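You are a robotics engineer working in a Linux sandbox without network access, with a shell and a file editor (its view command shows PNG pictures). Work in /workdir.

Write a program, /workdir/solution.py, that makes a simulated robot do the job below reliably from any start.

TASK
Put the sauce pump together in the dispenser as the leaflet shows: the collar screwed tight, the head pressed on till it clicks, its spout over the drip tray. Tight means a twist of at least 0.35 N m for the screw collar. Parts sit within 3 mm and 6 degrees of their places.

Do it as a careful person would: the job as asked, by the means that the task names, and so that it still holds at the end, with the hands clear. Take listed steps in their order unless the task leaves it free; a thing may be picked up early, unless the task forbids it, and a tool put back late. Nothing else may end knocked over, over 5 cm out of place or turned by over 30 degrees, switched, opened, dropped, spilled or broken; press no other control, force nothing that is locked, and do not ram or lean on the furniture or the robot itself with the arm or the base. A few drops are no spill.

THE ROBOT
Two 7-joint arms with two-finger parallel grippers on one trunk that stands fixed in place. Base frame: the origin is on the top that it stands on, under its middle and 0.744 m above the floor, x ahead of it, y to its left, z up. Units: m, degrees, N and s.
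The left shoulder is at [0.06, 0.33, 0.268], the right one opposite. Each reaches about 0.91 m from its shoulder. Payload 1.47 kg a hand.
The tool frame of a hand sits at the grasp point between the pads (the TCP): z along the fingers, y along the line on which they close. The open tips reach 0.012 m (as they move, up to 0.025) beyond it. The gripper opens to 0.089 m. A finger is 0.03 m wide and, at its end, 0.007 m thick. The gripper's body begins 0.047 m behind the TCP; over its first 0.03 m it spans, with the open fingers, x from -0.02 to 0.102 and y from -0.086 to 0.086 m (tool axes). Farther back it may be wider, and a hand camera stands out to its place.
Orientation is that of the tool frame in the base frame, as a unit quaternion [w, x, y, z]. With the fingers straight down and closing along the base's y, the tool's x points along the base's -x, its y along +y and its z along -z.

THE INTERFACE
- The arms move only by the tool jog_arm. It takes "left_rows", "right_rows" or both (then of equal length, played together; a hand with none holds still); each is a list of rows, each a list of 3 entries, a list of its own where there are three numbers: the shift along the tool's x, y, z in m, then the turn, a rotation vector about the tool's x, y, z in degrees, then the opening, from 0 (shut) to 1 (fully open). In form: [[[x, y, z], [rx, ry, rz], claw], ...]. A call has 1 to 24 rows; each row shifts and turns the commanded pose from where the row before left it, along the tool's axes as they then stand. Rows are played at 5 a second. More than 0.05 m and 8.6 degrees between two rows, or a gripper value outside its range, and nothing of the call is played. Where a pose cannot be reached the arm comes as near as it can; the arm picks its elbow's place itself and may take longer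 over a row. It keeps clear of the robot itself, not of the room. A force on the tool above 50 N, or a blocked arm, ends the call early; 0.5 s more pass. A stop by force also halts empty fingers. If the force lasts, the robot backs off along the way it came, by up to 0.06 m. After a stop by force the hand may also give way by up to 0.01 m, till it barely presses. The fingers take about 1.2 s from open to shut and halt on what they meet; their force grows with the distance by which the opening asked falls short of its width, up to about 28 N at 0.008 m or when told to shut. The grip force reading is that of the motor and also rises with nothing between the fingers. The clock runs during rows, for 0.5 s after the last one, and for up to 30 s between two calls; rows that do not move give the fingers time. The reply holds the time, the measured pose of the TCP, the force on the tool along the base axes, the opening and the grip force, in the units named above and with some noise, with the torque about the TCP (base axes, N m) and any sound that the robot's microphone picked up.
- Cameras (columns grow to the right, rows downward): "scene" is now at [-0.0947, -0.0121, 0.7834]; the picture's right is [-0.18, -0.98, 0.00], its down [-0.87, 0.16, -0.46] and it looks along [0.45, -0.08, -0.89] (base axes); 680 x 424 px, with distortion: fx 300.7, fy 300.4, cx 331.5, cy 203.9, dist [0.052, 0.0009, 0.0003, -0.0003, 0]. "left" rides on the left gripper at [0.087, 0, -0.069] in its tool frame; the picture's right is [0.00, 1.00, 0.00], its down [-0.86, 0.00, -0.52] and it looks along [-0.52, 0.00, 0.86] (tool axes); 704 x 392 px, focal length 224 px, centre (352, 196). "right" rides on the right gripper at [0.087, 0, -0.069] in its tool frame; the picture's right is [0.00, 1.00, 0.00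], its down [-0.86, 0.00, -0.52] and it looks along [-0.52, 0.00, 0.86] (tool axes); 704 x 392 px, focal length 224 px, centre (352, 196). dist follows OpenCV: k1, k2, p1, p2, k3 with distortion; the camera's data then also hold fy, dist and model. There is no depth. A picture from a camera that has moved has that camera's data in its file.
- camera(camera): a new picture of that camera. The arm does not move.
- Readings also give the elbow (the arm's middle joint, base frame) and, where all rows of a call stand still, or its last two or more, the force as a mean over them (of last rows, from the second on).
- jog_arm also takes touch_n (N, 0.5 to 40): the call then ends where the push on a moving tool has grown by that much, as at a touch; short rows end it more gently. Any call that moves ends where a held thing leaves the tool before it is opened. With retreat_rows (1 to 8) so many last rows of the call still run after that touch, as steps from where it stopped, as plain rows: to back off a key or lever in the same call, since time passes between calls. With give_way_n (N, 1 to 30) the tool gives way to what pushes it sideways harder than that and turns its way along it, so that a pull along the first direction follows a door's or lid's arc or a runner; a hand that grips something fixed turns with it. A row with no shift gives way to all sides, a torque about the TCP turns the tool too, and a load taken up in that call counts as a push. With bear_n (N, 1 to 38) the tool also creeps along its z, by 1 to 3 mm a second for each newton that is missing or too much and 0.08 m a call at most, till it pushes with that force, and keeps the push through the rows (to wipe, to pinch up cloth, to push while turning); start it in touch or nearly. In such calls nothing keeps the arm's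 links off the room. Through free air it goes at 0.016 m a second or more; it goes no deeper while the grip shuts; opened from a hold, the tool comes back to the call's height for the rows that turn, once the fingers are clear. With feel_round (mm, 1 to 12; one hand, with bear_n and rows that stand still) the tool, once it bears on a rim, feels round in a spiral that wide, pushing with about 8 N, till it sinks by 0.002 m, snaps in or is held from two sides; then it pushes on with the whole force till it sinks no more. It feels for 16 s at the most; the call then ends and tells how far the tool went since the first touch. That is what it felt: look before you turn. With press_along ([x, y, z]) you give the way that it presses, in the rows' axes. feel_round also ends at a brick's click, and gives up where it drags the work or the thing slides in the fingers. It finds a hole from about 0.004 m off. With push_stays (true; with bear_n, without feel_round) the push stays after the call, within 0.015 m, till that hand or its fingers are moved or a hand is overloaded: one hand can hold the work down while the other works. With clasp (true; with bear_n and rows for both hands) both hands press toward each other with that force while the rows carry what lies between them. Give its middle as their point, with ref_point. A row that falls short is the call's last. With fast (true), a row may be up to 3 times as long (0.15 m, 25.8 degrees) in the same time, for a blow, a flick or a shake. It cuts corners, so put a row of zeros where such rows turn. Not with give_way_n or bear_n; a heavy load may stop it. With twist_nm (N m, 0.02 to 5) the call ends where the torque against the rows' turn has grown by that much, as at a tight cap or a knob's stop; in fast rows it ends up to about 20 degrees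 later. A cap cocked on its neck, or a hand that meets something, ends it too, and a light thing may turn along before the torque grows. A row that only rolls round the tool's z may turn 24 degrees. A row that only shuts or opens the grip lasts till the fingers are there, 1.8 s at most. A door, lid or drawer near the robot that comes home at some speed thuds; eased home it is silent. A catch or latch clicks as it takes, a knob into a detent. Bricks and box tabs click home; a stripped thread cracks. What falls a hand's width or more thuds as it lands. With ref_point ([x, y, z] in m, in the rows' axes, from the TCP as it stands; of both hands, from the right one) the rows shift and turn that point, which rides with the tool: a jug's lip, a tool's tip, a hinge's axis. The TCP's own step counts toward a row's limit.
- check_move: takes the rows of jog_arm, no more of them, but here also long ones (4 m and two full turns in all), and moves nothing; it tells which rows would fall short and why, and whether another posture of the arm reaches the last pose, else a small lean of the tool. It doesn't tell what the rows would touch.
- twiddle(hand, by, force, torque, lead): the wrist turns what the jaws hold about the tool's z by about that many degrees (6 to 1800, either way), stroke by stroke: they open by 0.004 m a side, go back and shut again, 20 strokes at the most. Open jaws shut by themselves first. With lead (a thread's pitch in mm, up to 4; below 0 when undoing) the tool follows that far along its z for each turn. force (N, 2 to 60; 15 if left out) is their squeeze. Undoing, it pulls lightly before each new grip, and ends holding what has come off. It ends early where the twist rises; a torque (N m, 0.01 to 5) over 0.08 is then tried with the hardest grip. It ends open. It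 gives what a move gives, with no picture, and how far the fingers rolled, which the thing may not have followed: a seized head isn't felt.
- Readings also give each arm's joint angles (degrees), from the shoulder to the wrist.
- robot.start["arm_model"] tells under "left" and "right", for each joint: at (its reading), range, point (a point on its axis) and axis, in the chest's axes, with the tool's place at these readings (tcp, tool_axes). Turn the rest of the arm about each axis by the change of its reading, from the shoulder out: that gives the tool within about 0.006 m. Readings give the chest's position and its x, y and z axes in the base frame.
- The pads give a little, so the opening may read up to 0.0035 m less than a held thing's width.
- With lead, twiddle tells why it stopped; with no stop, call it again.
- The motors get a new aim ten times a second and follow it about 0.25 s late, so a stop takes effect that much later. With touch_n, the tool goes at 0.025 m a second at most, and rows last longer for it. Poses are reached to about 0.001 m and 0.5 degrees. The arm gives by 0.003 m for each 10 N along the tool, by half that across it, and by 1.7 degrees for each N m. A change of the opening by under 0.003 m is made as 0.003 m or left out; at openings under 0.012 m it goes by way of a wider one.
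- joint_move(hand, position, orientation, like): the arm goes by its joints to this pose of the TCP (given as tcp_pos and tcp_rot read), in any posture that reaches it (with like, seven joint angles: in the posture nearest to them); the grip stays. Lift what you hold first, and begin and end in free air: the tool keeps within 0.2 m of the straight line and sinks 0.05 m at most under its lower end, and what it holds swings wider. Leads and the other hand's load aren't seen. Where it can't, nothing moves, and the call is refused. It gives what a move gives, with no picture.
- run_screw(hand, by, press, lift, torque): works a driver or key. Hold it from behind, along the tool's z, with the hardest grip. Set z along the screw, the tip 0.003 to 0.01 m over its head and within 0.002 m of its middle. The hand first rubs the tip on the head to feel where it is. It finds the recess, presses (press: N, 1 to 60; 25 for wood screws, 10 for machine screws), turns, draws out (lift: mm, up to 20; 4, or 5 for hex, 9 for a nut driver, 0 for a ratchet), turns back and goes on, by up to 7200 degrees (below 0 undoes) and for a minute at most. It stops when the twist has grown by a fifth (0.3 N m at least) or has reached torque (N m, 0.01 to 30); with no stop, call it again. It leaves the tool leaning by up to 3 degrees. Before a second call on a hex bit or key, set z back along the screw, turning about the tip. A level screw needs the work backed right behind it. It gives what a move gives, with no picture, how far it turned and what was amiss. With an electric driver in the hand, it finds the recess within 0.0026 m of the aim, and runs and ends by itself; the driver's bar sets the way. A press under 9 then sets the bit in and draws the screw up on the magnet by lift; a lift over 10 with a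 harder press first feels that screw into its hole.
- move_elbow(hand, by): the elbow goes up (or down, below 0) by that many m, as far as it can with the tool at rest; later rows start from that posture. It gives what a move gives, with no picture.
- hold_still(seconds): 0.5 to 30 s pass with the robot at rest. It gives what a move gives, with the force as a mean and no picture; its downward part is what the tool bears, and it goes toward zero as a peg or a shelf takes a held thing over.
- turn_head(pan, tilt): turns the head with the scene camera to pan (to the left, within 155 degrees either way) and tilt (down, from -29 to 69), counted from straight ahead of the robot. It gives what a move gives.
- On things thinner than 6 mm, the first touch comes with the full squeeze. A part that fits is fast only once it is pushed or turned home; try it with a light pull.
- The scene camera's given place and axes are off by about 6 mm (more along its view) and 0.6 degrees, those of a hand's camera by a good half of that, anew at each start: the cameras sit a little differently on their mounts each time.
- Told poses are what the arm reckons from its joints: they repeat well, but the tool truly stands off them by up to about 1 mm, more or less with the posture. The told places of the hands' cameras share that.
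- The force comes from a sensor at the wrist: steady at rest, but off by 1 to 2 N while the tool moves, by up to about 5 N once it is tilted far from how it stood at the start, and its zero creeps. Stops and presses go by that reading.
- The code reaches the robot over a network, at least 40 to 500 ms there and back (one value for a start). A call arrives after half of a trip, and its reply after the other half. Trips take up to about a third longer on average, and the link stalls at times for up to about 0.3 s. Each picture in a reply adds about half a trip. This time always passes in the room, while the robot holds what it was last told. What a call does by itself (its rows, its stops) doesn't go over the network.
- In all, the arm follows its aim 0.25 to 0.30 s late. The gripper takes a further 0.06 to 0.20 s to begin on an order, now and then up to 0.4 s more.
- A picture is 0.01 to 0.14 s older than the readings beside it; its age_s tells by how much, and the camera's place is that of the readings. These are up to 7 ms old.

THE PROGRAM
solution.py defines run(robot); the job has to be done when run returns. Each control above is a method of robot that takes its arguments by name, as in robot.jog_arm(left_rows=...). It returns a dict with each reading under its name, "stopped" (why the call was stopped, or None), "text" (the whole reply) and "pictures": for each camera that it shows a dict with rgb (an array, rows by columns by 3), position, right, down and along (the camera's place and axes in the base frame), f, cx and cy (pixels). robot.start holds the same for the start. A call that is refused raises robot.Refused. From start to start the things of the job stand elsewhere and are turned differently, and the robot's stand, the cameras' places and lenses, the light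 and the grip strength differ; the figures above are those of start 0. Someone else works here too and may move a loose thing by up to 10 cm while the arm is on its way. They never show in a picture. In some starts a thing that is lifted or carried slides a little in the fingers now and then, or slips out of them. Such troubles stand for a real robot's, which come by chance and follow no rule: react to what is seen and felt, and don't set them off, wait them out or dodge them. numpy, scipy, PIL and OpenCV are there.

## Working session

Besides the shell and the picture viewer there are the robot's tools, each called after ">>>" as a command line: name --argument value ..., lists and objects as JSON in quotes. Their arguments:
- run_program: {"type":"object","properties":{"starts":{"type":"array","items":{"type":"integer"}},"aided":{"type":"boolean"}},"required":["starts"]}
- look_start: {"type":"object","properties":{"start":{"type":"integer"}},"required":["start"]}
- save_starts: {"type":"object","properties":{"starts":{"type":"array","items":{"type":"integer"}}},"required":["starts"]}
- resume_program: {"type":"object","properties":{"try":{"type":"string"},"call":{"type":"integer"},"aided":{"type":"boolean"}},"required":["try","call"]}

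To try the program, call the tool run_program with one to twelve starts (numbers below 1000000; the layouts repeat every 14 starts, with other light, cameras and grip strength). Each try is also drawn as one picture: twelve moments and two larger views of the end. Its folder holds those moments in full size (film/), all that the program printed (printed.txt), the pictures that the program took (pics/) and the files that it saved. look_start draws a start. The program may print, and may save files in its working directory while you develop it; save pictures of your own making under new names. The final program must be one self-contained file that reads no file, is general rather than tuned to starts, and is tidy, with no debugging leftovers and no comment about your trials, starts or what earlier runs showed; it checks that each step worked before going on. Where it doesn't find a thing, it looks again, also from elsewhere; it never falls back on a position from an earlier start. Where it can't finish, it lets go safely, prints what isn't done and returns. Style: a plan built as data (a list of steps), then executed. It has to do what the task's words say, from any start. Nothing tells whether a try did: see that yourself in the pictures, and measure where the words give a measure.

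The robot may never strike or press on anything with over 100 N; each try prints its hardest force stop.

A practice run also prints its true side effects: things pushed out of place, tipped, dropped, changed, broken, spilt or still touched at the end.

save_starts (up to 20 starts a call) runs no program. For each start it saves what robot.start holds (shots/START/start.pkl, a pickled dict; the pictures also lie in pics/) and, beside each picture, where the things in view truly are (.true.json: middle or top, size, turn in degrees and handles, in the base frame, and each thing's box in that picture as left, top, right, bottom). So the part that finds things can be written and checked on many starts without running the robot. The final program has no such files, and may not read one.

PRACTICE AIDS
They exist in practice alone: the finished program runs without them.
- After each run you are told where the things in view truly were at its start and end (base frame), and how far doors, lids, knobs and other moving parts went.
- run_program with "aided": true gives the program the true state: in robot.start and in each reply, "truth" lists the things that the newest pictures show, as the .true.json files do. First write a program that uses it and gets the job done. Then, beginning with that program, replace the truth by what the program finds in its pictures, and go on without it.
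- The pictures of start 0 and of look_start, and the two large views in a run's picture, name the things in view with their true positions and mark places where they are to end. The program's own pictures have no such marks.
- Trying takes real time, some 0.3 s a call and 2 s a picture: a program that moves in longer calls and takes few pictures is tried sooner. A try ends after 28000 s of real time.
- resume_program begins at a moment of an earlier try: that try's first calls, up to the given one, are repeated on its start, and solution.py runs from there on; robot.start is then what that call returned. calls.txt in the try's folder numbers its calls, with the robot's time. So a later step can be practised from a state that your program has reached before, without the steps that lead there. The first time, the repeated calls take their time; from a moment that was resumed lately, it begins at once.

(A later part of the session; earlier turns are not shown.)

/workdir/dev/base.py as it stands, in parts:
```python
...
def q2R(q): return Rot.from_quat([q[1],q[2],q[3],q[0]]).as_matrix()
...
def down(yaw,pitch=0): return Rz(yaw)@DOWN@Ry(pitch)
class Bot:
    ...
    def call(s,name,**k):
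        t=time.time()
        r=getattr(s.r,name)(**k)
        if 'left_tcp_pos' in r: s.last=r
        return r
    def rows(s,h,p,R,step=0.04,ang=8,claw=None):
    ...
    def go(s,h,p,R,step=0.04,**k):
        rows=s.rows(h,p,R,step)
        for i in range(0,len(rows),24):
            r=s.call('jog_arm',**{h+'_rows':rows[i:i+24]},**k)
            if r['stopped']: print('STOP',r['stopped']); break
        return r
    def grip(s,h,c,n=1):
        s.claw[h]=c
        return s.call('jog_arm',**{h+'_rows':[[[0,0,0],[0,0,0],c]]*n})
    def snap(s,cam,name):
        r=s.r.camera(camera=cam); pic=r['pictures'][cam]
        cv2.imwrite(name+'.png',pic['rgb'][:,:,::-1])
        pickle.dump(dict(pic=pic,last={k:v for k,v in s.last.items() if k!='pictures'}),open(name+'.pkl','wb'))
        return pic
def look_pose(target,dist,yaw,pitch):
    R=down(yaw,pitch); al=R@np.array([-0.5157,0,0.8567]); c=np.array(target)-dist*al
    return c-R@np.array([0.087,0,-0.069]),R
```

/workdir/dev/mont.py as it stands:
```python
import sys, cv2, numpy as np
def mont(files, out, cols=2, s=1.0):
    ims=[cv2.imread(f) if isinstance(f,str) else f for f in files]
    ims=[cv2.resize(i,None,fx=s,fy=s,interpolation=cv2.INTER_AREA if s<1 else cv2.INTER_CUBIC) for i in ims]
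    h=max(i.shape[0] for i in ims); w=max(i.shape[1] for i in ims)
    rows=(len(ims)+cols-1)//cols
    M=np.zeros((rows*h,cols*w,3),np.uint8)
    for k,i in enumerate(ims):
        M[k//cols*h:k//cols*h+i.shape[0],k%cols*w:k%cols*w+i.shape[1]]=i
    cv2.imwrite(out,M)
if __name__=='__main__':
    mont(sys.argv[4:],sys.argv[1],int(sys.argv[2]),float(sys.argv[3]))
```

View /workdir/v/a.png

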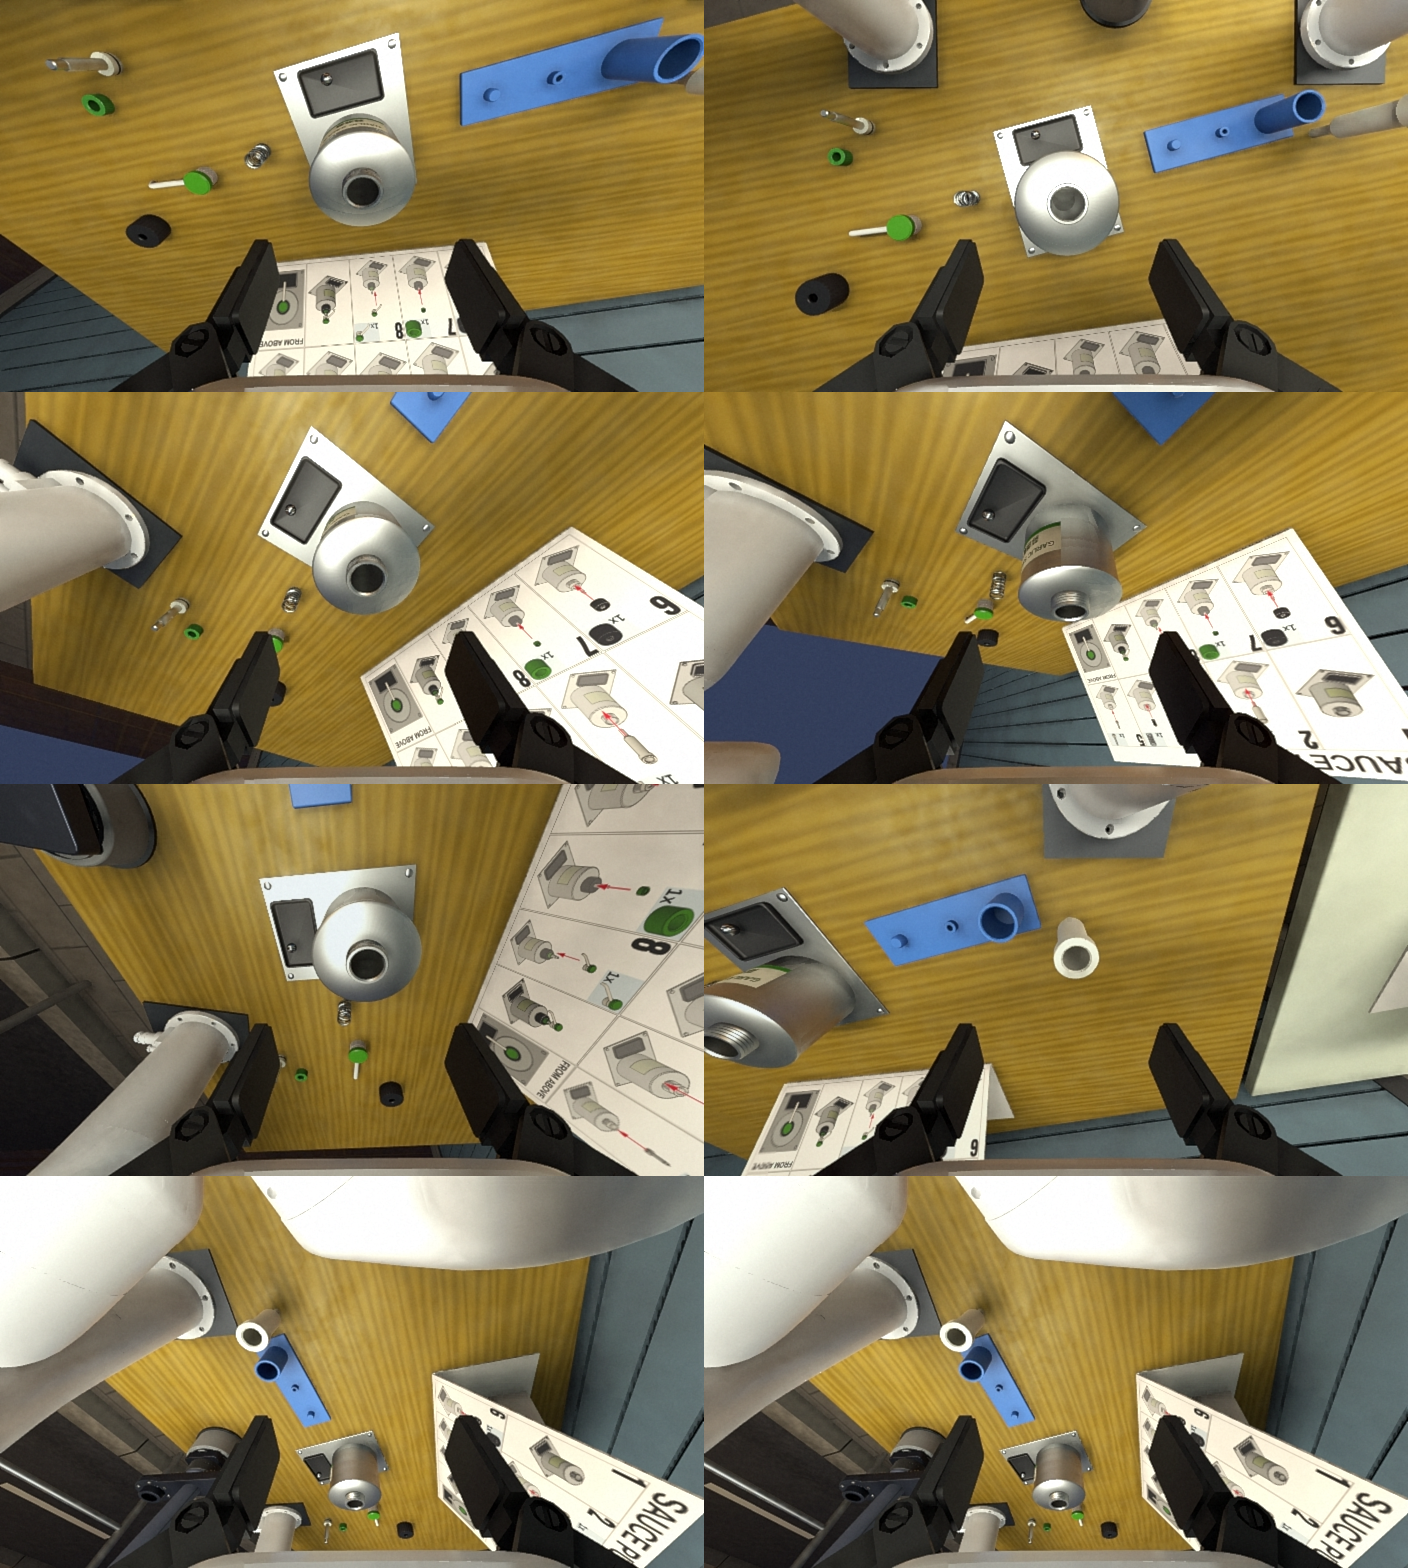

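View /workdir/v/b.png

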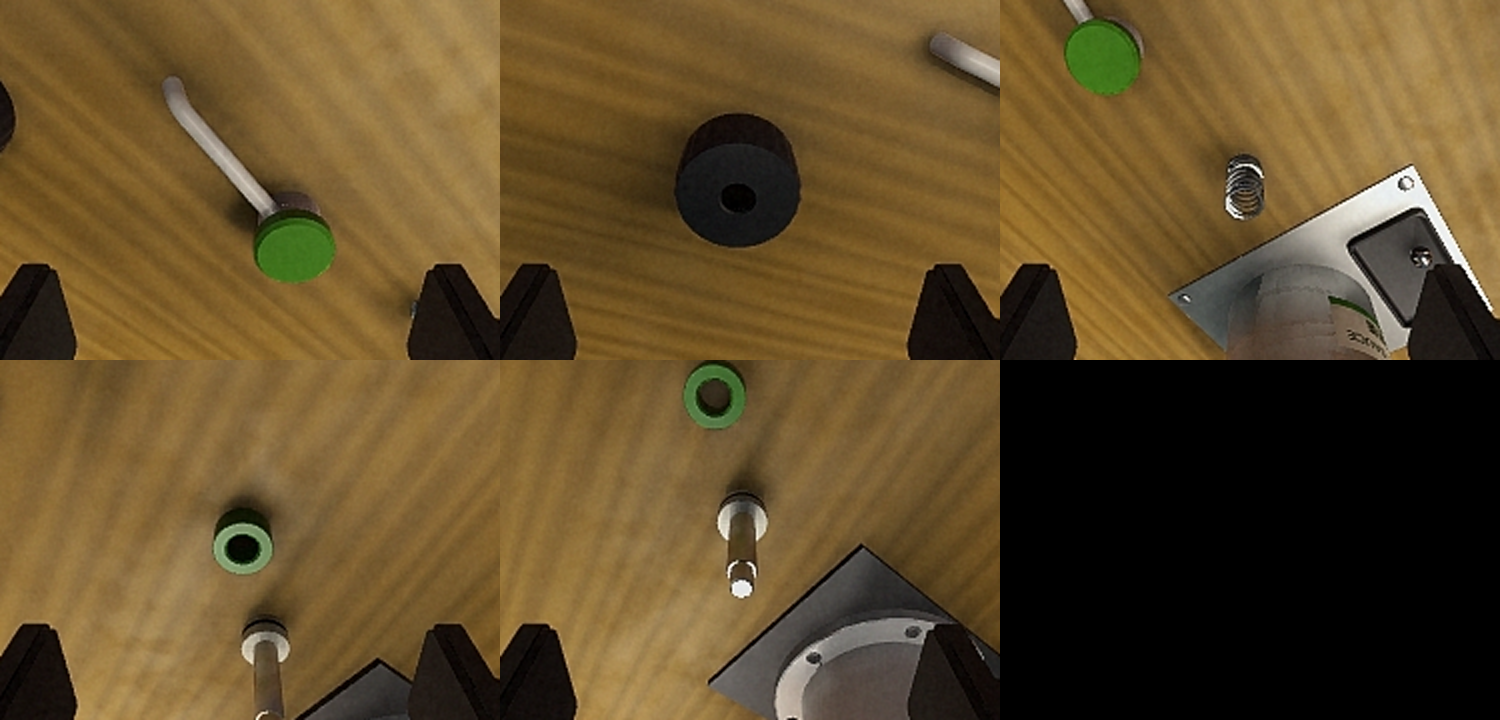

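>>> save_starts --starts '[14,15,16,17,18,19,20,21,22,23,24,25,26,27,28,34,35,39,1006,500003]'

```text
shots/14: start.pkl, pics/000_scene.true.json, pics/000_right.true.json, pics/000_left.true.json
shots/15: start.pkl, pics/000_scene.true.json, pics/000_right.true.json, pics/000_left.true.json
shots/16: start.pkl, pics/000_scene.true.json, pics/000_right.true.json, pics/000_left.true.json
shots/17: start.pkl, pics/000_scene.true.json, pics/000_right.true.json, pics/000_left.true.json
shots/18: start.pkl, pics/000_scene.true.json, pics/000_right.true.json, pics/000_left.true.json
shots/19: start.pkl, pics/000_scene.true.json, pics/000_right.true.json, pics/000_left.true.json
shots/20: start.pkl, pics/000_scene.true.json, pics/000_right.true.json, pics/000_left.true.json
shots/21: start.pkl, pics/000_scene.true.json, pics/000_right.true.json, pics/000_left.true.json
shots/22: start.pkl, pics/000_scene.true.json, pics/000_right.true.json, pics/000_left.true.json
shots/23: start.pkl, pics/000_scene.true.json, pics/000_right.true.json, pics/000_left.true.json
shots/24: start.pkl, pics/000_scene.true.json, pics/000_right.true.json, pics/000_left.true.json
shots/25: start.pkl, pics/000_scene.true.json, pics/000_right.true.json, pics/000_left.true.json
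shots/26: start.pkl, pics/000_scene.true.json, pics/000_right.true.json, pics/000_left.true.json
shots/27: start.pkl, pics/000_scene.true.json, pics/000_right.true.json, pics/000_left.true.json
shots/28: start.pkl, pics/000_scene.true.json, pics/000_right.true.json, pics/000_left.true.json
shots/34: start.pkl, pics/000_scene.true.json, pics/000_right.true.json, pics/000_left.true.json
shots/35: start.pkl, pics/000_scene.true.json, pics/000_right.true.json, pics/000_left.true.json
shots/39: start.pkl, pics/000_scene.true.json, pics/000_right.true.json, pics/000_left.true.json
shots/1006: start.pkl, pics/000_scene.true.json, pics/000_right.true.json, pics/000_left.true.json
shots/500003: start.pkl, pics/000_scene.true.json, pics/000_right.true.json, pics/000_left.true.json
```

```bash
cd /workdir; python3 - <<'E'
import pickle,json,os
S=sorted(map(int,os.listdir('shots')),key=lambda s:(s%14,s))
for s in S:
    d=pickle.load(open(f'shots/{s}/start.pkl','rb'))
    T=json.load(open(f'shots/{s}/pics/000_scene.true.json'))['things']
    P=d['pictures']
    print(s%14,s,' '.join(f"{t['name'].split()[-1][:3]}({t['centre'][0]:.3f},{t['centre'][1]:.3f},{t['tilt']})" for t in T[:4]), [t['tilt'] for t in T[4:]],T[-2]['foot_top_z'][0],round(P['scene']['f']),round(P['left']['f']),round(P['right']['f']))
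print({k:(v if k!='rgb' else v.shape) for k,v in P['left'].items()})
print({k:(v if k!='rgb' else v.shape) for k,v in P['scene'].items()})
E
```

```text
0 0 bar(0.212,0.294,0) bal(0.214,-0.119,127) spr(0.304,-0.215,0) plu(0.199,-0.370,0) [0, 0, 0, 0, 0] -0.004 301 224 224
0 14 bar(0.212,0.294,0) bal(0.214,-0.119,127) spr(0.304,-0.215,0) plu(0.199,-0.370,0) [0, 0, 0, 0] -0.004 302 224 224
0 28 bar(0.212,0.294,0) bal(0.214,-0.119,127) spr(0.304,-0.215,0) plu(0.199,-0.370,0) [0, 0, 0, 0, 0] -0.004 347 224 224
1 1 bar(0.322,-0.002,0) bal(0.063,0.141,0) spr(0.155,-0.143,0) plu(0.439,-0.334,0) [0, 0, 0, 0, 0] -0.008 276 224 224
1 15 bar(0.322,-0.002,0) bal(0.063,0.141,0) spr(0.155,-0.144,0) plu(0.439,-0.334,0) [0, 0, 0, 0, 0] -0.008 264 224 224
2 2 bar(0.098,-0.216,0) bal(0.347,-0.143,0) spr(0.482,-0.212,0) plu(0.176,-0.286,0) [0, 0, 0, 0] -0.004 300 224 224
2 16 bar(0.097,-0.216,0) bal(0.347,-0.143,0) spr(0.482,-0.212,0) plu(0.176,-0.286,0) [0, 0, 0, 0, 0] -0.004 294 224 224
3 3 bar(0.252,-0.211,0) spr(0.551,-0.180,0) plu(0.470,-0.092,0) rin(0.419,-0.477,0) [0, 0, 0, 0] -0.01 297 224 224
3 17 bar(0.252,-0.211,0) bal(0.172,-0.236,0) spr(0.551,-0.180,0) plu(0.470,-0.092,0) [0, 0, 0, 0, 0] -0.01 300 224 224
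4 4 bar(0.281,-0.149,0) bal(0.396,0.025,0) spr(0.419,-0.243,0) plu(0.668,-0.075,0) [0, 0, 0, 0, 0] -0.008 359 224 224
4 18 bar(0.281,-0.149,0) bal(0.396,0.025,0) spr(0.419,-0.243,0) plu(0.668,-0.075,0) [0, 0, 0, 0, 0] -0.008 305 224 224
5 5 bar(0.770,0.054,0) bal(0.789,0.316,0) spr(0.657,0.100,0) plu(0.317,0.311,0) [0, 0, 0, 0] -0.004 306 224 224
5 19 bar(0.770,0.054,0) spr(0.657,0.100,0) plu(0.317,0.311,0) rin(0.371,0.109,0) [0, 0, 0] -0.004 296 224 224
6 6 bar(0.584,0.220,0) bal(0.647,0.403,0) spr(0.205,0.223,90) plu(0.120,0.097,0) [0, 0, 0, 0] -0.007 338 224 224
6 20 bar(0.584,0.220,0) bal(0.647,0.403,0) spr(0.205,0.223,90) plu(0.120,0.097,0) [0, 0, 0, 0, 0] -0.007 351 224 224
6 34 bar(0.584,0.220,0) bal(0.647,0.403,0) spr(0.205,0.223,90) plu(0.120,0.097,0) [0, 0, 0, 0, 0] -0.007 281 224 224
7 7 bar(0.799,0.279,0) bal(0.471,0.263,0) spr(0.353,0.217,90) plu(0.384,0.238,0) [0, 0, 0, 0, 0] -0.006 329 224 224
7 21 bar(0.799,0.279,0) bal(0.471,0.263,0) spr(0.353,0.217,90) plu(0.384,0.238,0) [0, 0, 0, 0] -0.006 362 224 224
7 35 bar(0.799,0.279,0) bal(0.471,0.263,0) spr(0.353,0.217,90) plu(0.384,0.238,0) [0, 0, 0, 0] -0.006 258 224 224
7 500003 bar(0.799,0.279,0) bal(0.471,0.263,0) spr(0.353,0.217,90) plu(0.384,0.238,0) [0, 0, 0, 0, 0] -0.006 327 224 224
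8 8 bar(0.201,-0.155,0) bal(0.456,-0.175,0) spr(0.514,-0.263,0) plu(0.822,-0.258,0) [0, 0, 0, 0, 0] -0.006 268 224 224
8 22 bar(0.201,-0.155,0) bal(0.456,-0.175,0) spr(0.514,-0.263,0) plu(0.822,-0.258,0) [0, 0, 0, 0, 0] -0.006 264 224 224
9 9 bar(0.306,0.258,0) bal(0.366,0.430,0) spr(0.451,0.276,0) plu(-0.099,-0.116,0) [0, 0, 0, 0, 0] 0.0 305 224 224
9 23 bar(0.306,0.258,0) bal(0.366,0.430,0) spr(0.451,0.276,0) plu(-0.099,-0.116,0) [0, 0, 0, 0, 0] 0.0 349 224 224
10 10 bar(0.141,-0.220,0) bal(0.188,-0.034,0) spr(0.236,0.133,0) plu(0.107,-0.079,0) [0, 0, 0, 0] -0.003 269 224 224
10 24 bar(0.141,-0.220,0) bal(0.188,-0.034,0) spr(0.236,0.133,0) plu(0.107,-0.079,0) [0, 0, 0, 0] -0.003 339 224 224
11 11 bar(0.287,0.002,0) bal(0.299,-0.304,180) spr(0.231,0.102,0) plu(0.127,-0.080,0) [0, 0, 0, 0] -0.006 308 224 224
11 25 bar(0.287,0.002,0) bal(0.299,-0.304,180) spr(0.231,0.102,0) plu(0.127,-0.080,0) [0, 0, 0, 0] -0.006 278 224 224
11 39 bar(0.287,0.002,0) bal(0.299,-0.304,180) spr(0.231,0.102,0) plu(0.127,-0.080,0) [0, 0, 0, 0] -0.006 340 224 224
12 12 bar(0.090,-0.003,0) bal(0.236,-0.017,0) spr(-0.002,-0.201,0) plu(0.047,-0.559,0) [0, 0, 0, 0, 0] -0.006 337 224 224
12 26 bar(0.090,-0.003,0) bal(0.236,-0.017,0) spr(-0.002,-0.201,0) plu(0.047,-0.559,0) [0, 0, 0, 0, 0] -0.006 309 224 224
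12 1006 bar(0.090,-0.003,0) bal(0.236,-0.017,0) spr(-0.002,-0.201,0) plu(0.047,-0.559,0) [0, 0, 0, 0] -0.006 283 224 224
13 13 bar(0.168,0.122,0) bal(0.174,0.050,0) spr(0.006,-0.121,0) plu(0.403,-0.206,0) [0, 0, 0, 0] -0.01 356 224 224
13 27 bar(0.168,0.122,0) bal(0.174,0.050,0) spr(0.006,-0.121,0) plu(0.403,-0.206,0) [0, 0, 0, 0] -0.01 330 224 224
{'position': array([ 0.4191, -0.0266,  0.3535]), 'right': array([-2.3e-03,  1.0e+00, -6.0e-04]), 'down': array([0.8558, 0.0022, 0.5173]), 'along': array([ 5.173e-01,  7.000e-04, -8.558e-01]), 'f': 223.7, 'cx': 352.0, 'cy': 196.0, 'age_s': 0.025, 'rgb': (392, 704, 3)}
{'position': array([-0.0962, -0.0033,  0.7813]), 'right': array([-0.0512, -0.9987,  0.    ]), 'down': array([-0.9009,  0.0462, -0.4316]), 'along': array([ 0.4311, -0.0221, -0.902 ]), 'f': 330.2, 'cx': 331.5, 'cy': 203.9, 'fy': 329.9, 'dist': array([ 0.052 ,  0.0009,  0.0003, -0.0003,  0.    ]), 'model': 'radial', 'age_s': 0.03, 'rgb': (424, 680, 3)}
```

```bash
cd /workdir; python3 - <<'E'
import pickle,json,os,sys,cv2,numpy as np,glob
sys.path.insert(0,'dev')
from base import *
from mont import mont
np.set_printoptions(precision=4,suppress=True)
for f in sorted(glob.glob('runs/003_start0/*.pkl')):
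    d=pickle.load(open(f,'rb')); p=d['pic']; h='left' if os.path.basename(f)[0] in 'bd' else 'right'
    R=q2R(d['last'][h+'_tcp_rot']); t=np.array(d['last'][h+'_tcp_pos'])
    print(os.path.basename(f),R.T@(p['position']-t),R.T@p['right'],R.T@p['along'],p['age_s'])
ims=[]
for s in [0,1,2,3,4,5,8,9]:
    d=pickle.load(open(f'shots/{s}/start.pkl','rb'))
    im=d['pictures']['right']['rgb'][:,:,::-1]
    ims.append((255*(im[200:,:]/255.)**0.6).astype(np.uint8))
mont(ims,'v/a.png',2,1)
E
```

```text
b0.pkl [ 0.087   0.0013 -0.069 ] [-0.0001  1.      0.0001] [-0.5144 -0.0001  0.8576] 0.084
b1.pkl [ 0.0868  0.0012 -0.069 ] [-0.0009  1.      0.0005] [-0.5181 -0.001   0.8553] 0.094
b2.pkl [ 0.0868  0.0012 -0.0689] [-0.0009  1.      0.0006] [-0.5182 -0.0009  0.8552] 0.111
collar0.pkl [ 0.086  -0.0002 -0.0681] [-0.0018  0.9999  0.0013] [-0.5155 -0.002   0.8569] 0.085
d0.pkl [ 0.0871  0.0013 -0.069 ] [-0.0009  1.      0.0008] [-0.5165 -0.0012  0.8563] 0.086
d1.pkl [ 0.0868  0.001  -0.0689] [ 0.0001  1.     -0.0004] [-0.5172  0.0005  0.8559] 0.092
d2.pkl [ 0.0869  0.001  -0.0689] [0.0008 1.     0.002 ] [-0.5175 -0.0012  0.8557] 0.094
d3.pkl [ 0.087   0.0013 -0.0685] [-0.001   1.      0.0002] [-0.516  -0.0008  0.8565] 0.103
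d4.pkl [ 0.0868  0.002  -0.0686] [-0.0001  1.      0.0024] [-0.5193 -0.002   0.8546] 0.104
head0.pkl [ 0.0861 -0.0004 -0.0678] [0.0009 1.0001 0.0019] [-0.5159 -0.0012  0.8566] 0.114
plunger0.pkl [ 0.0859 -0.0008 -0.0687] [ 0.0021  1.     -0.001 ] [-0.5143  0.0018  0.8576] 0.107
ring0.pkl [ 0.0857 -0.0007 -0.0685] [-0.0004  1.     -0.002 ] [-0.516   0.0015  0.8566] 0.094
spring0.pkl [ 0.0857 -0.0006 -0.0684] [ 0.0002  0.9999 -0.0004] [-0.5155  0.0004  0.8569] 0.097
```

View /workdir/v/a.png

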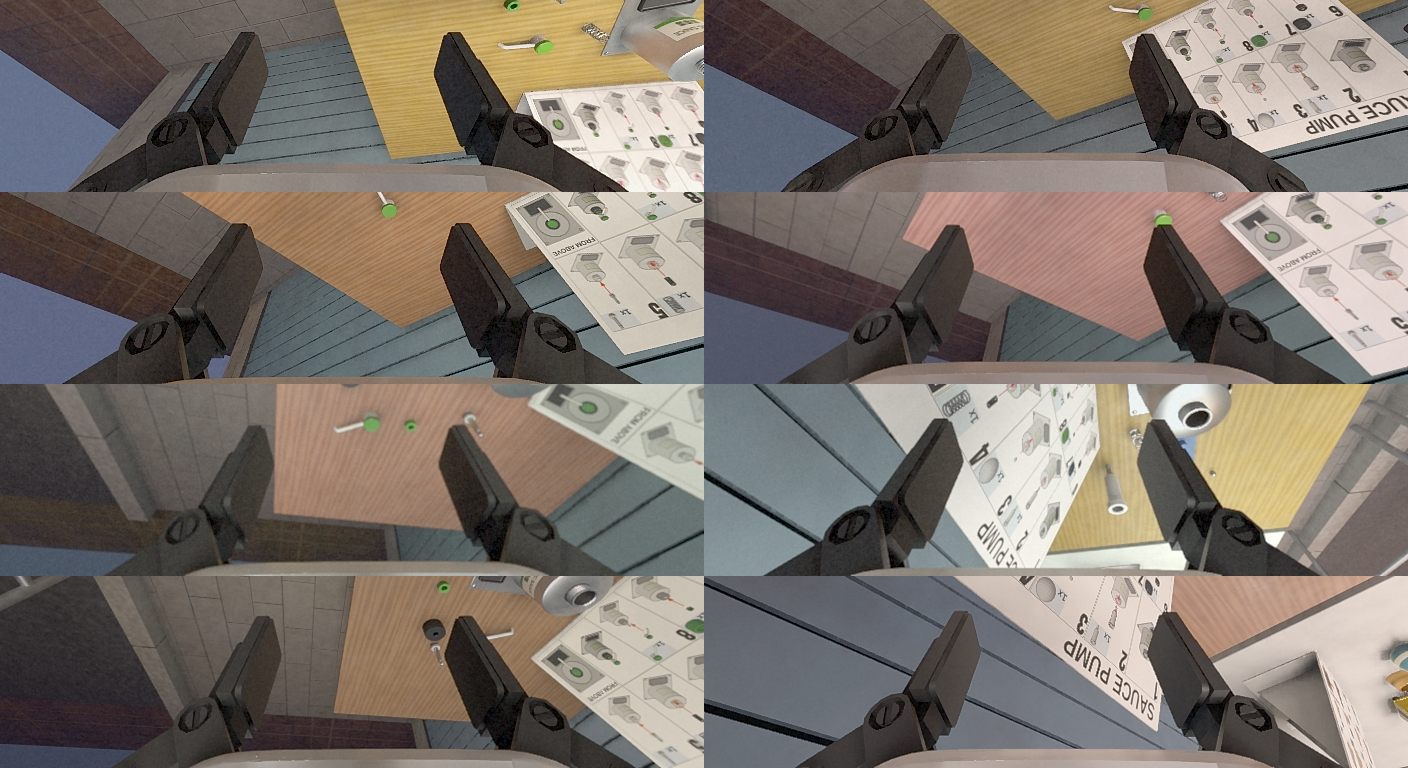

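```bash
cd /workdir; cat dev/base.py > solution.py; cat >> solution.py <<'E'
def run(robot):
    b=Bot(robot)
    D=np.array([0.308,-0.075,0.12])
    def view(h,c,d,yaw,pitch,name):
        p,R=look_pose(c,d,yaw,pitch)
        t=robot.check_move(**{h+'_rows':b.rows(h,p,R,0.1,20)})
        if 'every' not in t['text']: print(name,p,t); return
        b.go(h,p,R); b.call('hold_still',seconds=0.5); b.snap(h,name)
    view('left',D,0.19,0,0,'d00')
    for i in range(3):
        r=b.call('hold_still',seconds=0.5); p=robot.camera(camera='left')['pictures']['left']
        print(r['left_tcp_pos'],r['left_tcp_rot'],p['position'],p['right'],p['along'])
    k=1
    for d,yaw,pitch in [(0.19,40,0),(0.19,0,25),(0.19,-45,0),(0.19,-90,0),(0.19,-135,0),(0.19,-180,0),(0.28,-180,0),(0.28,-90,0),(0.28,-90,25),(0.2,-90,-20),(0.21,-70,-35),(0.22,-30,-20),(0.3,0,0)]:
        view('left',D,d,yaw,pitch,'d%02d'%k); k+=1
    for i,c in enumerate([0.75,0.5,0.25,0.0]):
        b.grip('left',c); b.snap('left','f%d'%i); print(c,b.last['left_gripper_width'])
    b.grip('left',1)
    b.go('left',[0.35,0.3,0.3],down(0))
    for i,(pan,tilt) in enumerate([(0,69),(60,69),(-60,69),(150,69),(-10,50)]):
        r=b.call('turn_head',pan=pan,tilt=tilt); print(r['pictures'].keys(), r['time']); p=b.snap('scene','s%d'%i); print({k:v for k,v in p.items() if k!='rgb'})
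E
```

```text
(no output)
```

>>> run_program --starts '[0]' --aided true

```text
start 0: the program ran to its end; ended at 62 s after 73 calls; force stops 0; side effects: none; picture: runs/005_start0/film.png
truly, at the start (base frame, m): pump barrel middle [0.212, 0.294, 0.049], turned 155.0 degrees; valve ball middle [0.214, -0.119, 0.01], turned 26.0 degrees; pump spring middle [0.304, -0.215, 0.017], turned -61.0 degrees; pump plunger middle [0.199, -0.37, 0.028], turned -49.0 degrees; portion ring middle [0.243, -0.406, 0.003], turned 4.0 degrees; screw collar middle [0.441, -0.43, 0.01], turned 79.0 degrees; pump head middle [0.349, -0.343, 0.01], turned 7.0 degrees; sauce pump leaflet middle [0.6, -0.043, 0.128], turned -82.0 degrees; drying stand middle [0.213, 0.149, 0.027], turned -75.0 degrees
truly, at the end (base frame, m): pump barrel middle [0.212, 0.294, 0.049], turned 155.0 degrees; valve ball middle [0.214, -0.119, 0.01], turned 26.0 degrees; pump spring middle [0.304, -0.215, 0.017], turned -61.0 degrees; pump plunger middle [0.199, -0.37, 0.028], turned -49.0 degrees; portion ring middle [0.243, -0.406, 0.003], turned 4.0 degrees; screw collar middle [0.441, -0.43, 0.01], turned 79.0 degrees; pump head middle [0.349, -0.343, 0.01], turned 7.0 degrees; drying stand middle [0.213, 0.149, 0.027], turned -75.0 degrees
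.406, 0.003], 'size': [0.025, 0.025, 0.014], 'yaw': 4.0, 'tilt': 0, 'foot_top_z': [-0.004, 0.01]}, {'name': 'screw collar', 'centre': [0.441, -0.43, 0.01], 'size': [0.052, 0.052, 0.028], 'yaw': 79.0, 'tilt': 0, 'foot_top_z': [-0.004, 0.024]}, {'name': 'pump head', 'centre': [0.349, -0.343, 0.01], 'size': [0.036, 0.105, 0.029], 'yaw': 7.0, 'tilt': 0, 'foot_top_z': [-0.004, 0.025]}, {'name': 'sauce pump leaflet', 'centre': [0.6, -0.043, 0.128], 'size': [0.42, 0.193, 0.265], 'yaw': -82.0, 'tilt': 0, 'foot_top_z': [-0.004, 0.261]}, {'name': 'drying stand', 'centre': [0.213, 0.149, 0.027], 'size': [0.21, 0.064, 0.062], 'yaw': -75.0, 'tilt': 0, 'foot_top_z': [-0.004, 0.058]}], 'pictures': {}}
0.75 0.0668
0.5 0.0447
0.25 0.022
0.0 0.0
dict_keys([]) 50.1
{'position': array([-1.020e-01, -1.000e-04,  7.766e-01]), 'right': array([-0.0011, -1.    ,  0.    ]), 'down': array([-0.9323,  0.001 , -0.3617]), 'along': array([ 3.617e-01, -4.000e-04, -9.323e-01]), 'f': 300.7, 'cx': 331.5, 'cy': 203.9, 'fy': 300.4, 'dist': array([ 0.052 ,  0.0009,  0.0003, -0.0003,  0.    ]), 'model': 'radial', 'age_s': 0.09}
dict_keys([]) 52.0
{'position': array([-0.1309,  0.0501,  0.7766]), 'right': array([ 0.8651, -0.5015,  0.    ]), 'down': array([-0.4676, -0.8066, -0.3617]), 'along': array([ 0.1814,  0.3129, -0.9323]), 'f': 300.7, 'cx': 331.5, 'cy': 203.9, 'fy': 300.4, 'dist': array([ 0.052 ,  0.0009,  0.0003, -0.0003,  0.    ]), 'model': 'radial', 'age_s': 0.104}
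dict_keys([]) 54.7
{'position': array([-0.131 , -0.0503,  0.7767]), 'right': array([-0.8666, -0.499 ,  0.    ]), 'down': array([-0.4652,  0.8079, -0.3619]), 'along': array([ 0.1806, -0.3137, -0.9322]), 'f': 300.7, 'cx': 331.5, 'cy': 203.9, 'fy': 300.4, 'dist': array([ 0.052 ,  0.0009,  0.0003, -0.0003,  0.    ]), 'model': 'radial', 'age_s': 0.096}
dict_keys([]) 58.4
{'position': array([-0.2102,  0.0291,  0.7767]), 'right': array([0.5016, 0.8651, 0.    ]), 'down': array([ 0.8063, -0.4675, -0.3624]), 'along': array([-0.3135,  0.1818, -0.932 ]), 'f': 300.7, 'cx': 331.5, 'cy': 203.9, 'fy': 300.4, 'dist': array([ 0.052 ,  0.0009,  0.0003, -0.0003,  0.    ]), 'model': 'radial', 'age_s': 0.099}
dict_keys([]) 61.5
{'position': array([-0.0804, -0.0139,  0.7995]), 'right': array([-0.1717, -0.9852,  0.    ]), 'down': array([-0.7551,  0.1316, -0.6423]), 'along': array([ 0.6328, -0.1103, -0.7664]), 'f': 300.7, 'cx': 331.5, 'cy': 203.9, 'fy': 300.4, 'dist': array([ 0.052 ,  0.0009,  0.0003, -0.0003,  0.    ]), 'model': 'radial', 'age_s': 0.1}
```

```bash
cd /workdir; r=runs/005_start0; cut -c1-260 $r/printed.txt | head -8; ls $r/*.png | xargs -n1 basename | tr '\n' ' '; python3 dev/mont.py v/a.png 2 1 $r/s0.png $r/s3.png $r/f1.png $r/f3.png; python3 dev/mont.py v/b.png 3 0.66 $r/d??.png
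```

```text
[0.2976, -0.0746, 0.2136] [0.0, -0.001, 1.0, 0.0] [ 0.2105 -0.0736  0.2825] [-0.0014  1.     -0.0013] [ 5.161e-01 -4.000e-04 -8.565e-01]
[0.2976, -0.0746, 0.2136] [0.0, -0.001, 1.0, 0.0] [ 0.2105 -0.0736  0.2825] [-0.0013  1.     -0.0013] [ 5.161e-01 -4.000e-04 -8.565e-01]
[0.2976, -0.0746, 0.2136] [0.0, -0.001, 1.0, 0.0] [ 0.2105 -0.0736  0.2825] [-0.0013  1.     -0.0013] [ 5.161e-01 -5.000e-04 -8.565e-01]
d05 [ 0.31576615 -0.06723385  0.213773  ] {'stopped': None, 'text': 'left hand would fall short: row 2, 3 (row 2: joint 7 at its end (1 is at the shoulder); short by 0.003 m and 16.0 degrees; another posture of the arm reaches the last pose)', 'left hand would
d06 [ 0.318983 -0.075     0.213773] {'stopped': None, 'text': 'left hand would fall short: row 2, 3, 4, 5 (row 2: joint 7 at its end (1 is at the shoulder); short by 0.004 m and 21.0 degrees; another posture of the arm reaches the last pose)', 'left hand would
d07 [ 0.365396 -0.075     0.290876] {'stopped': None, 'text': 'left hand would fall short: row 1, 2, 3, 4, 5 (row 1: joint 7 at its end (1 is at the shoulder); short by 0.004 m and 4.0 degrees; another posture of the arm reaches the last pose)', 'left hand wou
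0.75 0.0668
0.5 0.0447
d00.png d01.png d02.png d03.png d04.png d08.png d09.png d10.png d11.png d12.png d13.png f0.png f1.png f2.png f3.png film.png s0.png s1.png s2.png s3.png s4.png 
```

View /workdir/v/a.png

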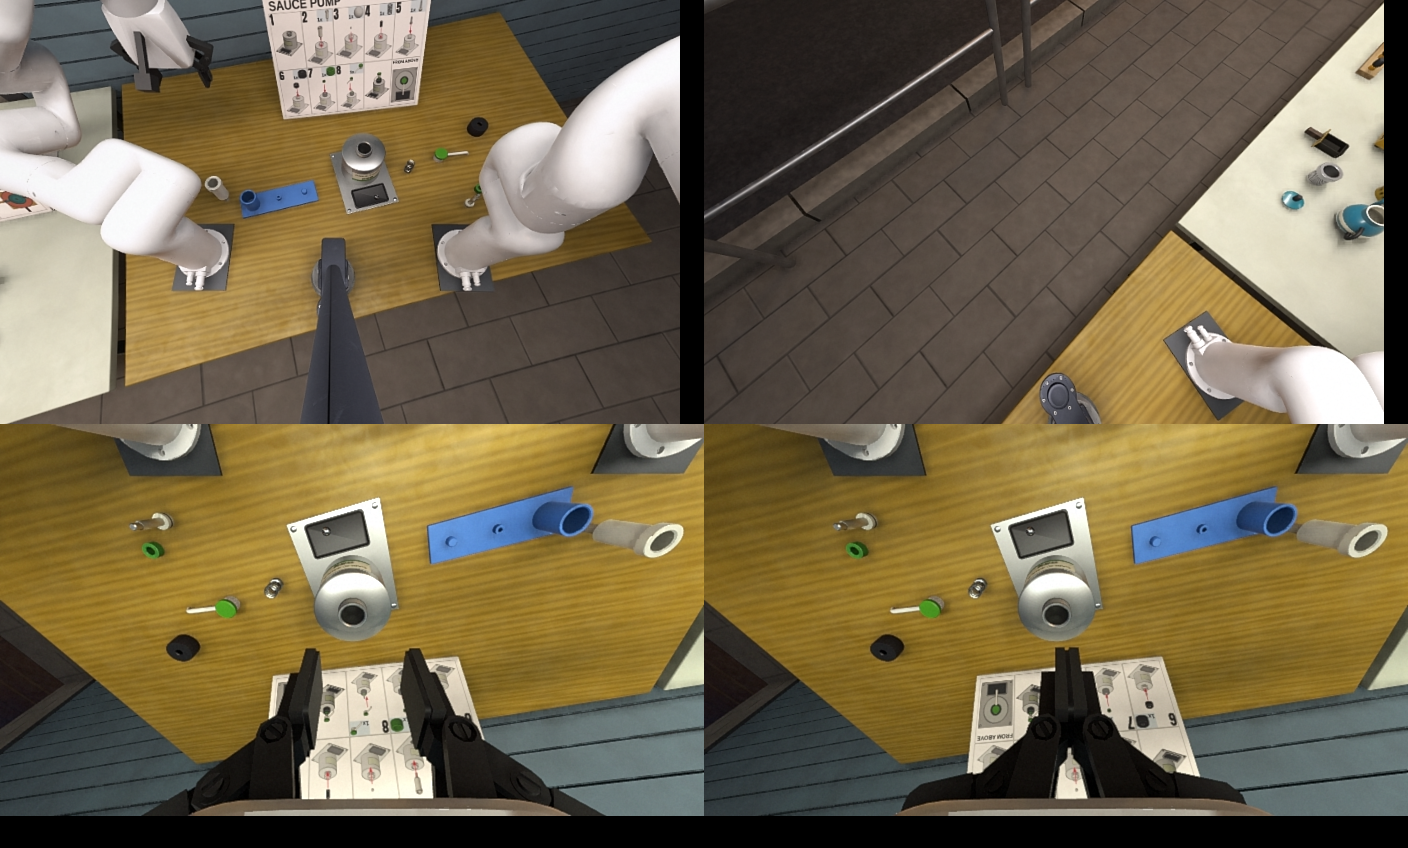

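View /workdir/v/b.png

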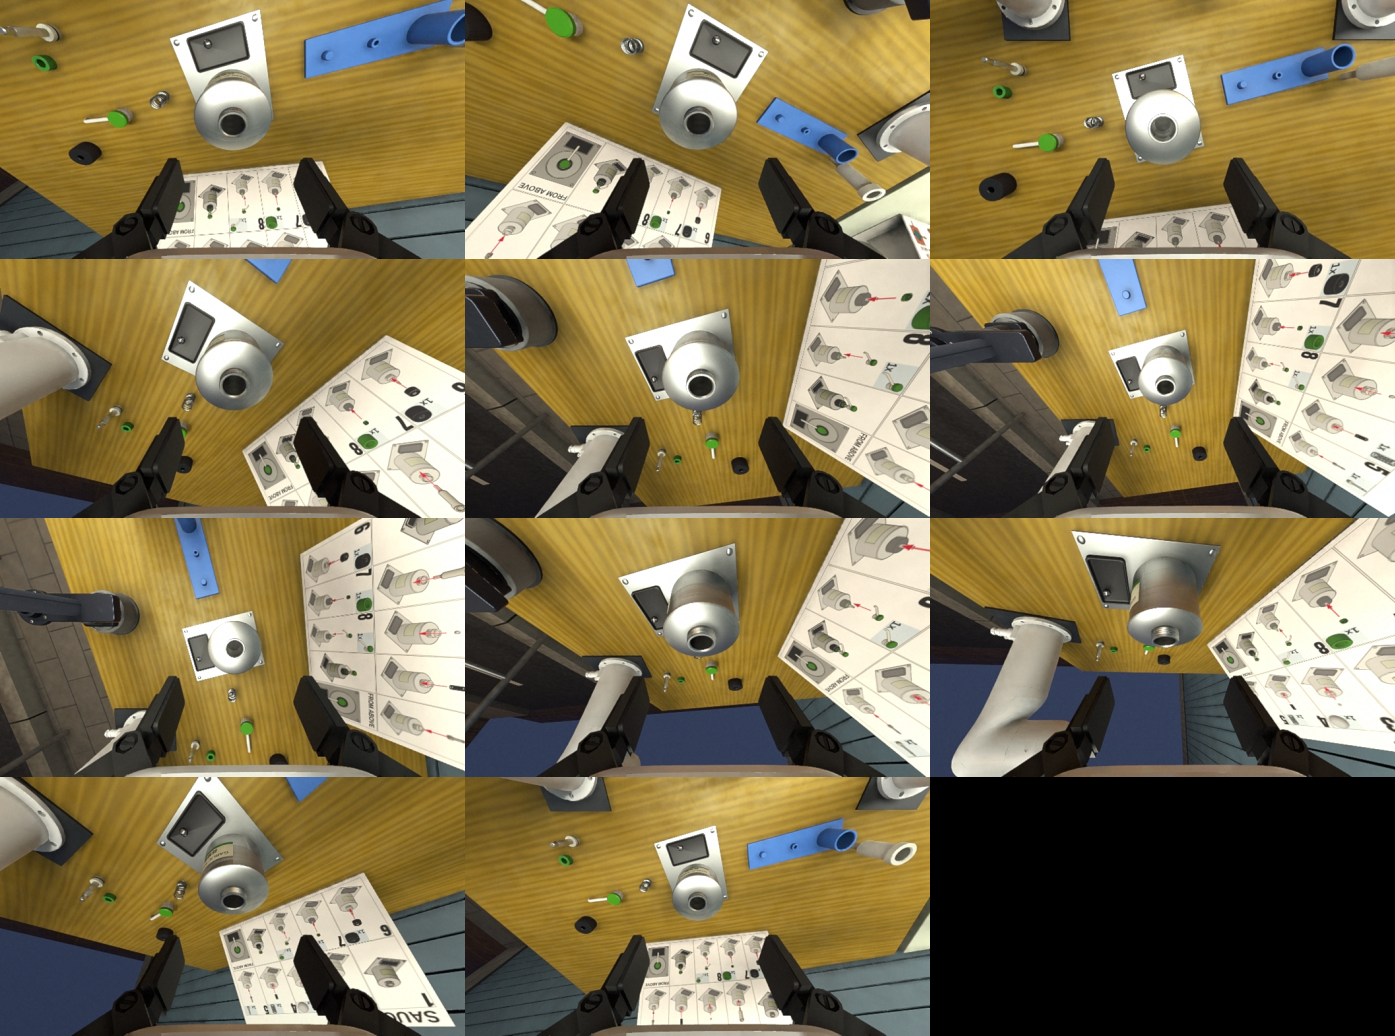

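```bash
cd /workdir; cat > dev/ba.py <<'E'
import pickle,sys,cv2,numpy as np,glob,itertools
from scipy.optimize import least_squares
sys.path.insert(0,'/workdir/dev')
from base import *
np.set_printoptions(precision=4,suppress=True,linewidth=160)
class Cam:
    def __init__(s,p,d=None):
        s.p=p; s.C0=np.array(p['position']); R=np.array([p['right'],p['down'],p['along']]); u,_,vt=np.linalg.svd(R); s.R0=u@vt
        s.f=p['f']; s.c=np.array([p['cx'],p['cy']]); s.set(np.zeros(6) if d is None else d)
    def set(s,d):
        s.C=s.C0+s.R0.T@d[:3]; s.R=Rot.from_rotvec(d[3:6]).as_matrix()@s.R0
        s.dc=d[6:8] if len(d)>6 else np.zeros(2); s.df=d[8] if len(d)>8 else 0
    def proj(s,X):
        Y=(np.asarray(X)-s.C)@s.R.T; return Y[...,:2]/Y[...,2:]*(s.f+s.df)+s.c+s.dc
    def ray(s,uv):
        uv=np.asarray(uv,float); v=np.concatenate([(uv-s.c-s.dc)/(s.f+s.df),np.ones(uv.shape[:-1]+(1,))],-1)@s.R
        return v/np.linalg.norm(v,axis=-1,keepdims=True)
    def onz(s,uv,z):
        r=s.ray(uv); return s.C+r*((z-s.C[2])/r[...,2:])
def ba(pics,n=6):
    sift=cv2.SIFT_create(contrastThreshold=0.02,enable_precise_upscale=True)
    F=[]
    for p in pics:
        g=cv2.cvtColor(p['rgb'],cv2.COLOR_RGB2GRAY); m=np.full(g.shape,255,np.uint8)
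        cv2.fillPoly(m,[np.array([[240,225],[290,225],[290,392],[70,392]]),np.array([[430,225],[480,225],[660,392],[430,392]]),np.array([[70,360],[660,360],[660,392],[70,392]])],0)
        F.append(sift.detectAndCompute(g,m))
    cams=[Cam(p) for p in pics]; M=[]
    def epi(a,b,ua,ub):
        ra,rb=a.ray(ua),b.ray(ub); t=b.C-a.C; t=t/np.linalg.norm(t)
        na,nb=np.cross(t,ra),np.cross(t,rb)
        return 224*np.sum(na*rb,1)/np.sqrt(np.sum(na**2,1)+np.sum(nb**2,1))
    for i,j in itertools.combinations(range(len(pics)),2):
        m=cv2.BFMatcher().knnMatch(F[i][1],F[j][1],k=2); m=[a for a,b in m if a.distance<0.7*b.distance]
        if len(m)<5 or np.linalg.norm(cams[i].C-cams[j].C)<0.02: continue
        ua=np.array([F[i][0][a.queryIdx].pt for a in m]); ub=np.array([F[j][0][a.trainIdx].pt for a in m])
        k=abs(epi(cams[i],cams[j],ua,ub))<8; M.append((i,j,ua[k],ub[k]))
    def res(d):
        for c in cams: c.set(d)
        return np.concatenate([epi(cams[i],cams[j],a,b) for i,j,a,b in M])
    d=np.zeros(n)
    for fs in (2,0.4):
        r=least_squares(res,d,loss='cauchy',f_scale=fs,x_scale=[1e-3]*6+[1]*(n-6)); d=r.x
    e=res(d); print(len(e),np.median(abs(e)),d[:3]*1000,np.degrees(d[3:6]),d[6:])
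    return d
if __name__=='__main__':
    pics=[pickle.load(open(f,'rb'))['pic'] for f in sorted(glob.glob('runs/005_start0/d??.pkl'))]
    d=ba(pics); ba(pics,8); ba(pics,9); ba(pics[::2]); ba(pics[1::2])
    pics=[pickle.load(open(f,'rb'))['pic'] for f in sorted(glob.glob('runs/003_start0/d?.pkl')+glob.glob('runs/002_start0/leaf?.pkl'))]; ba(pics)
E
python3 dev/ba.py; python3 - <<'E'
import cv2,sys
sys.path.insert(0,'/workdir/dev')
from mont import mont
mont([cv2.imread(f'/workdir/runs/005_start0/d{k}.png')[10:240,210:460] for k in ['00','11']],'/workdir/v/a.png',2,3)
E
```

```text
2361 0.19047063751014434 [-7.1806  0.1182 -0.8754] [-0.0494 -0.342  -0.0895] []
2361 0.18103071381995423 [-7.4834 -0.216  -1.3328] [-0.1589 -0.1611 -0.1291] [-1.0002 -0.6874]
2361 0.18057522494135234 [-7.5136 -0.3096 -1.5057] [-0.1157 -0.1463 -0.1377] [-1.0939 -0.5689  0.4874]
551 0.23303726657524906 [-7.3364  0.2812 -0.8106] [-0.0732 -0.3496 -0.089 ] []
410 0.1649291203324989 [-7.4679  0.1039 -2.1352] [-0.0274 -0.4229  0.0115] []
3580 0.32863243183885893 [-7.9027  0.0065 -0.9807] [-0.0293 -0.3378 -0.1849] []
```

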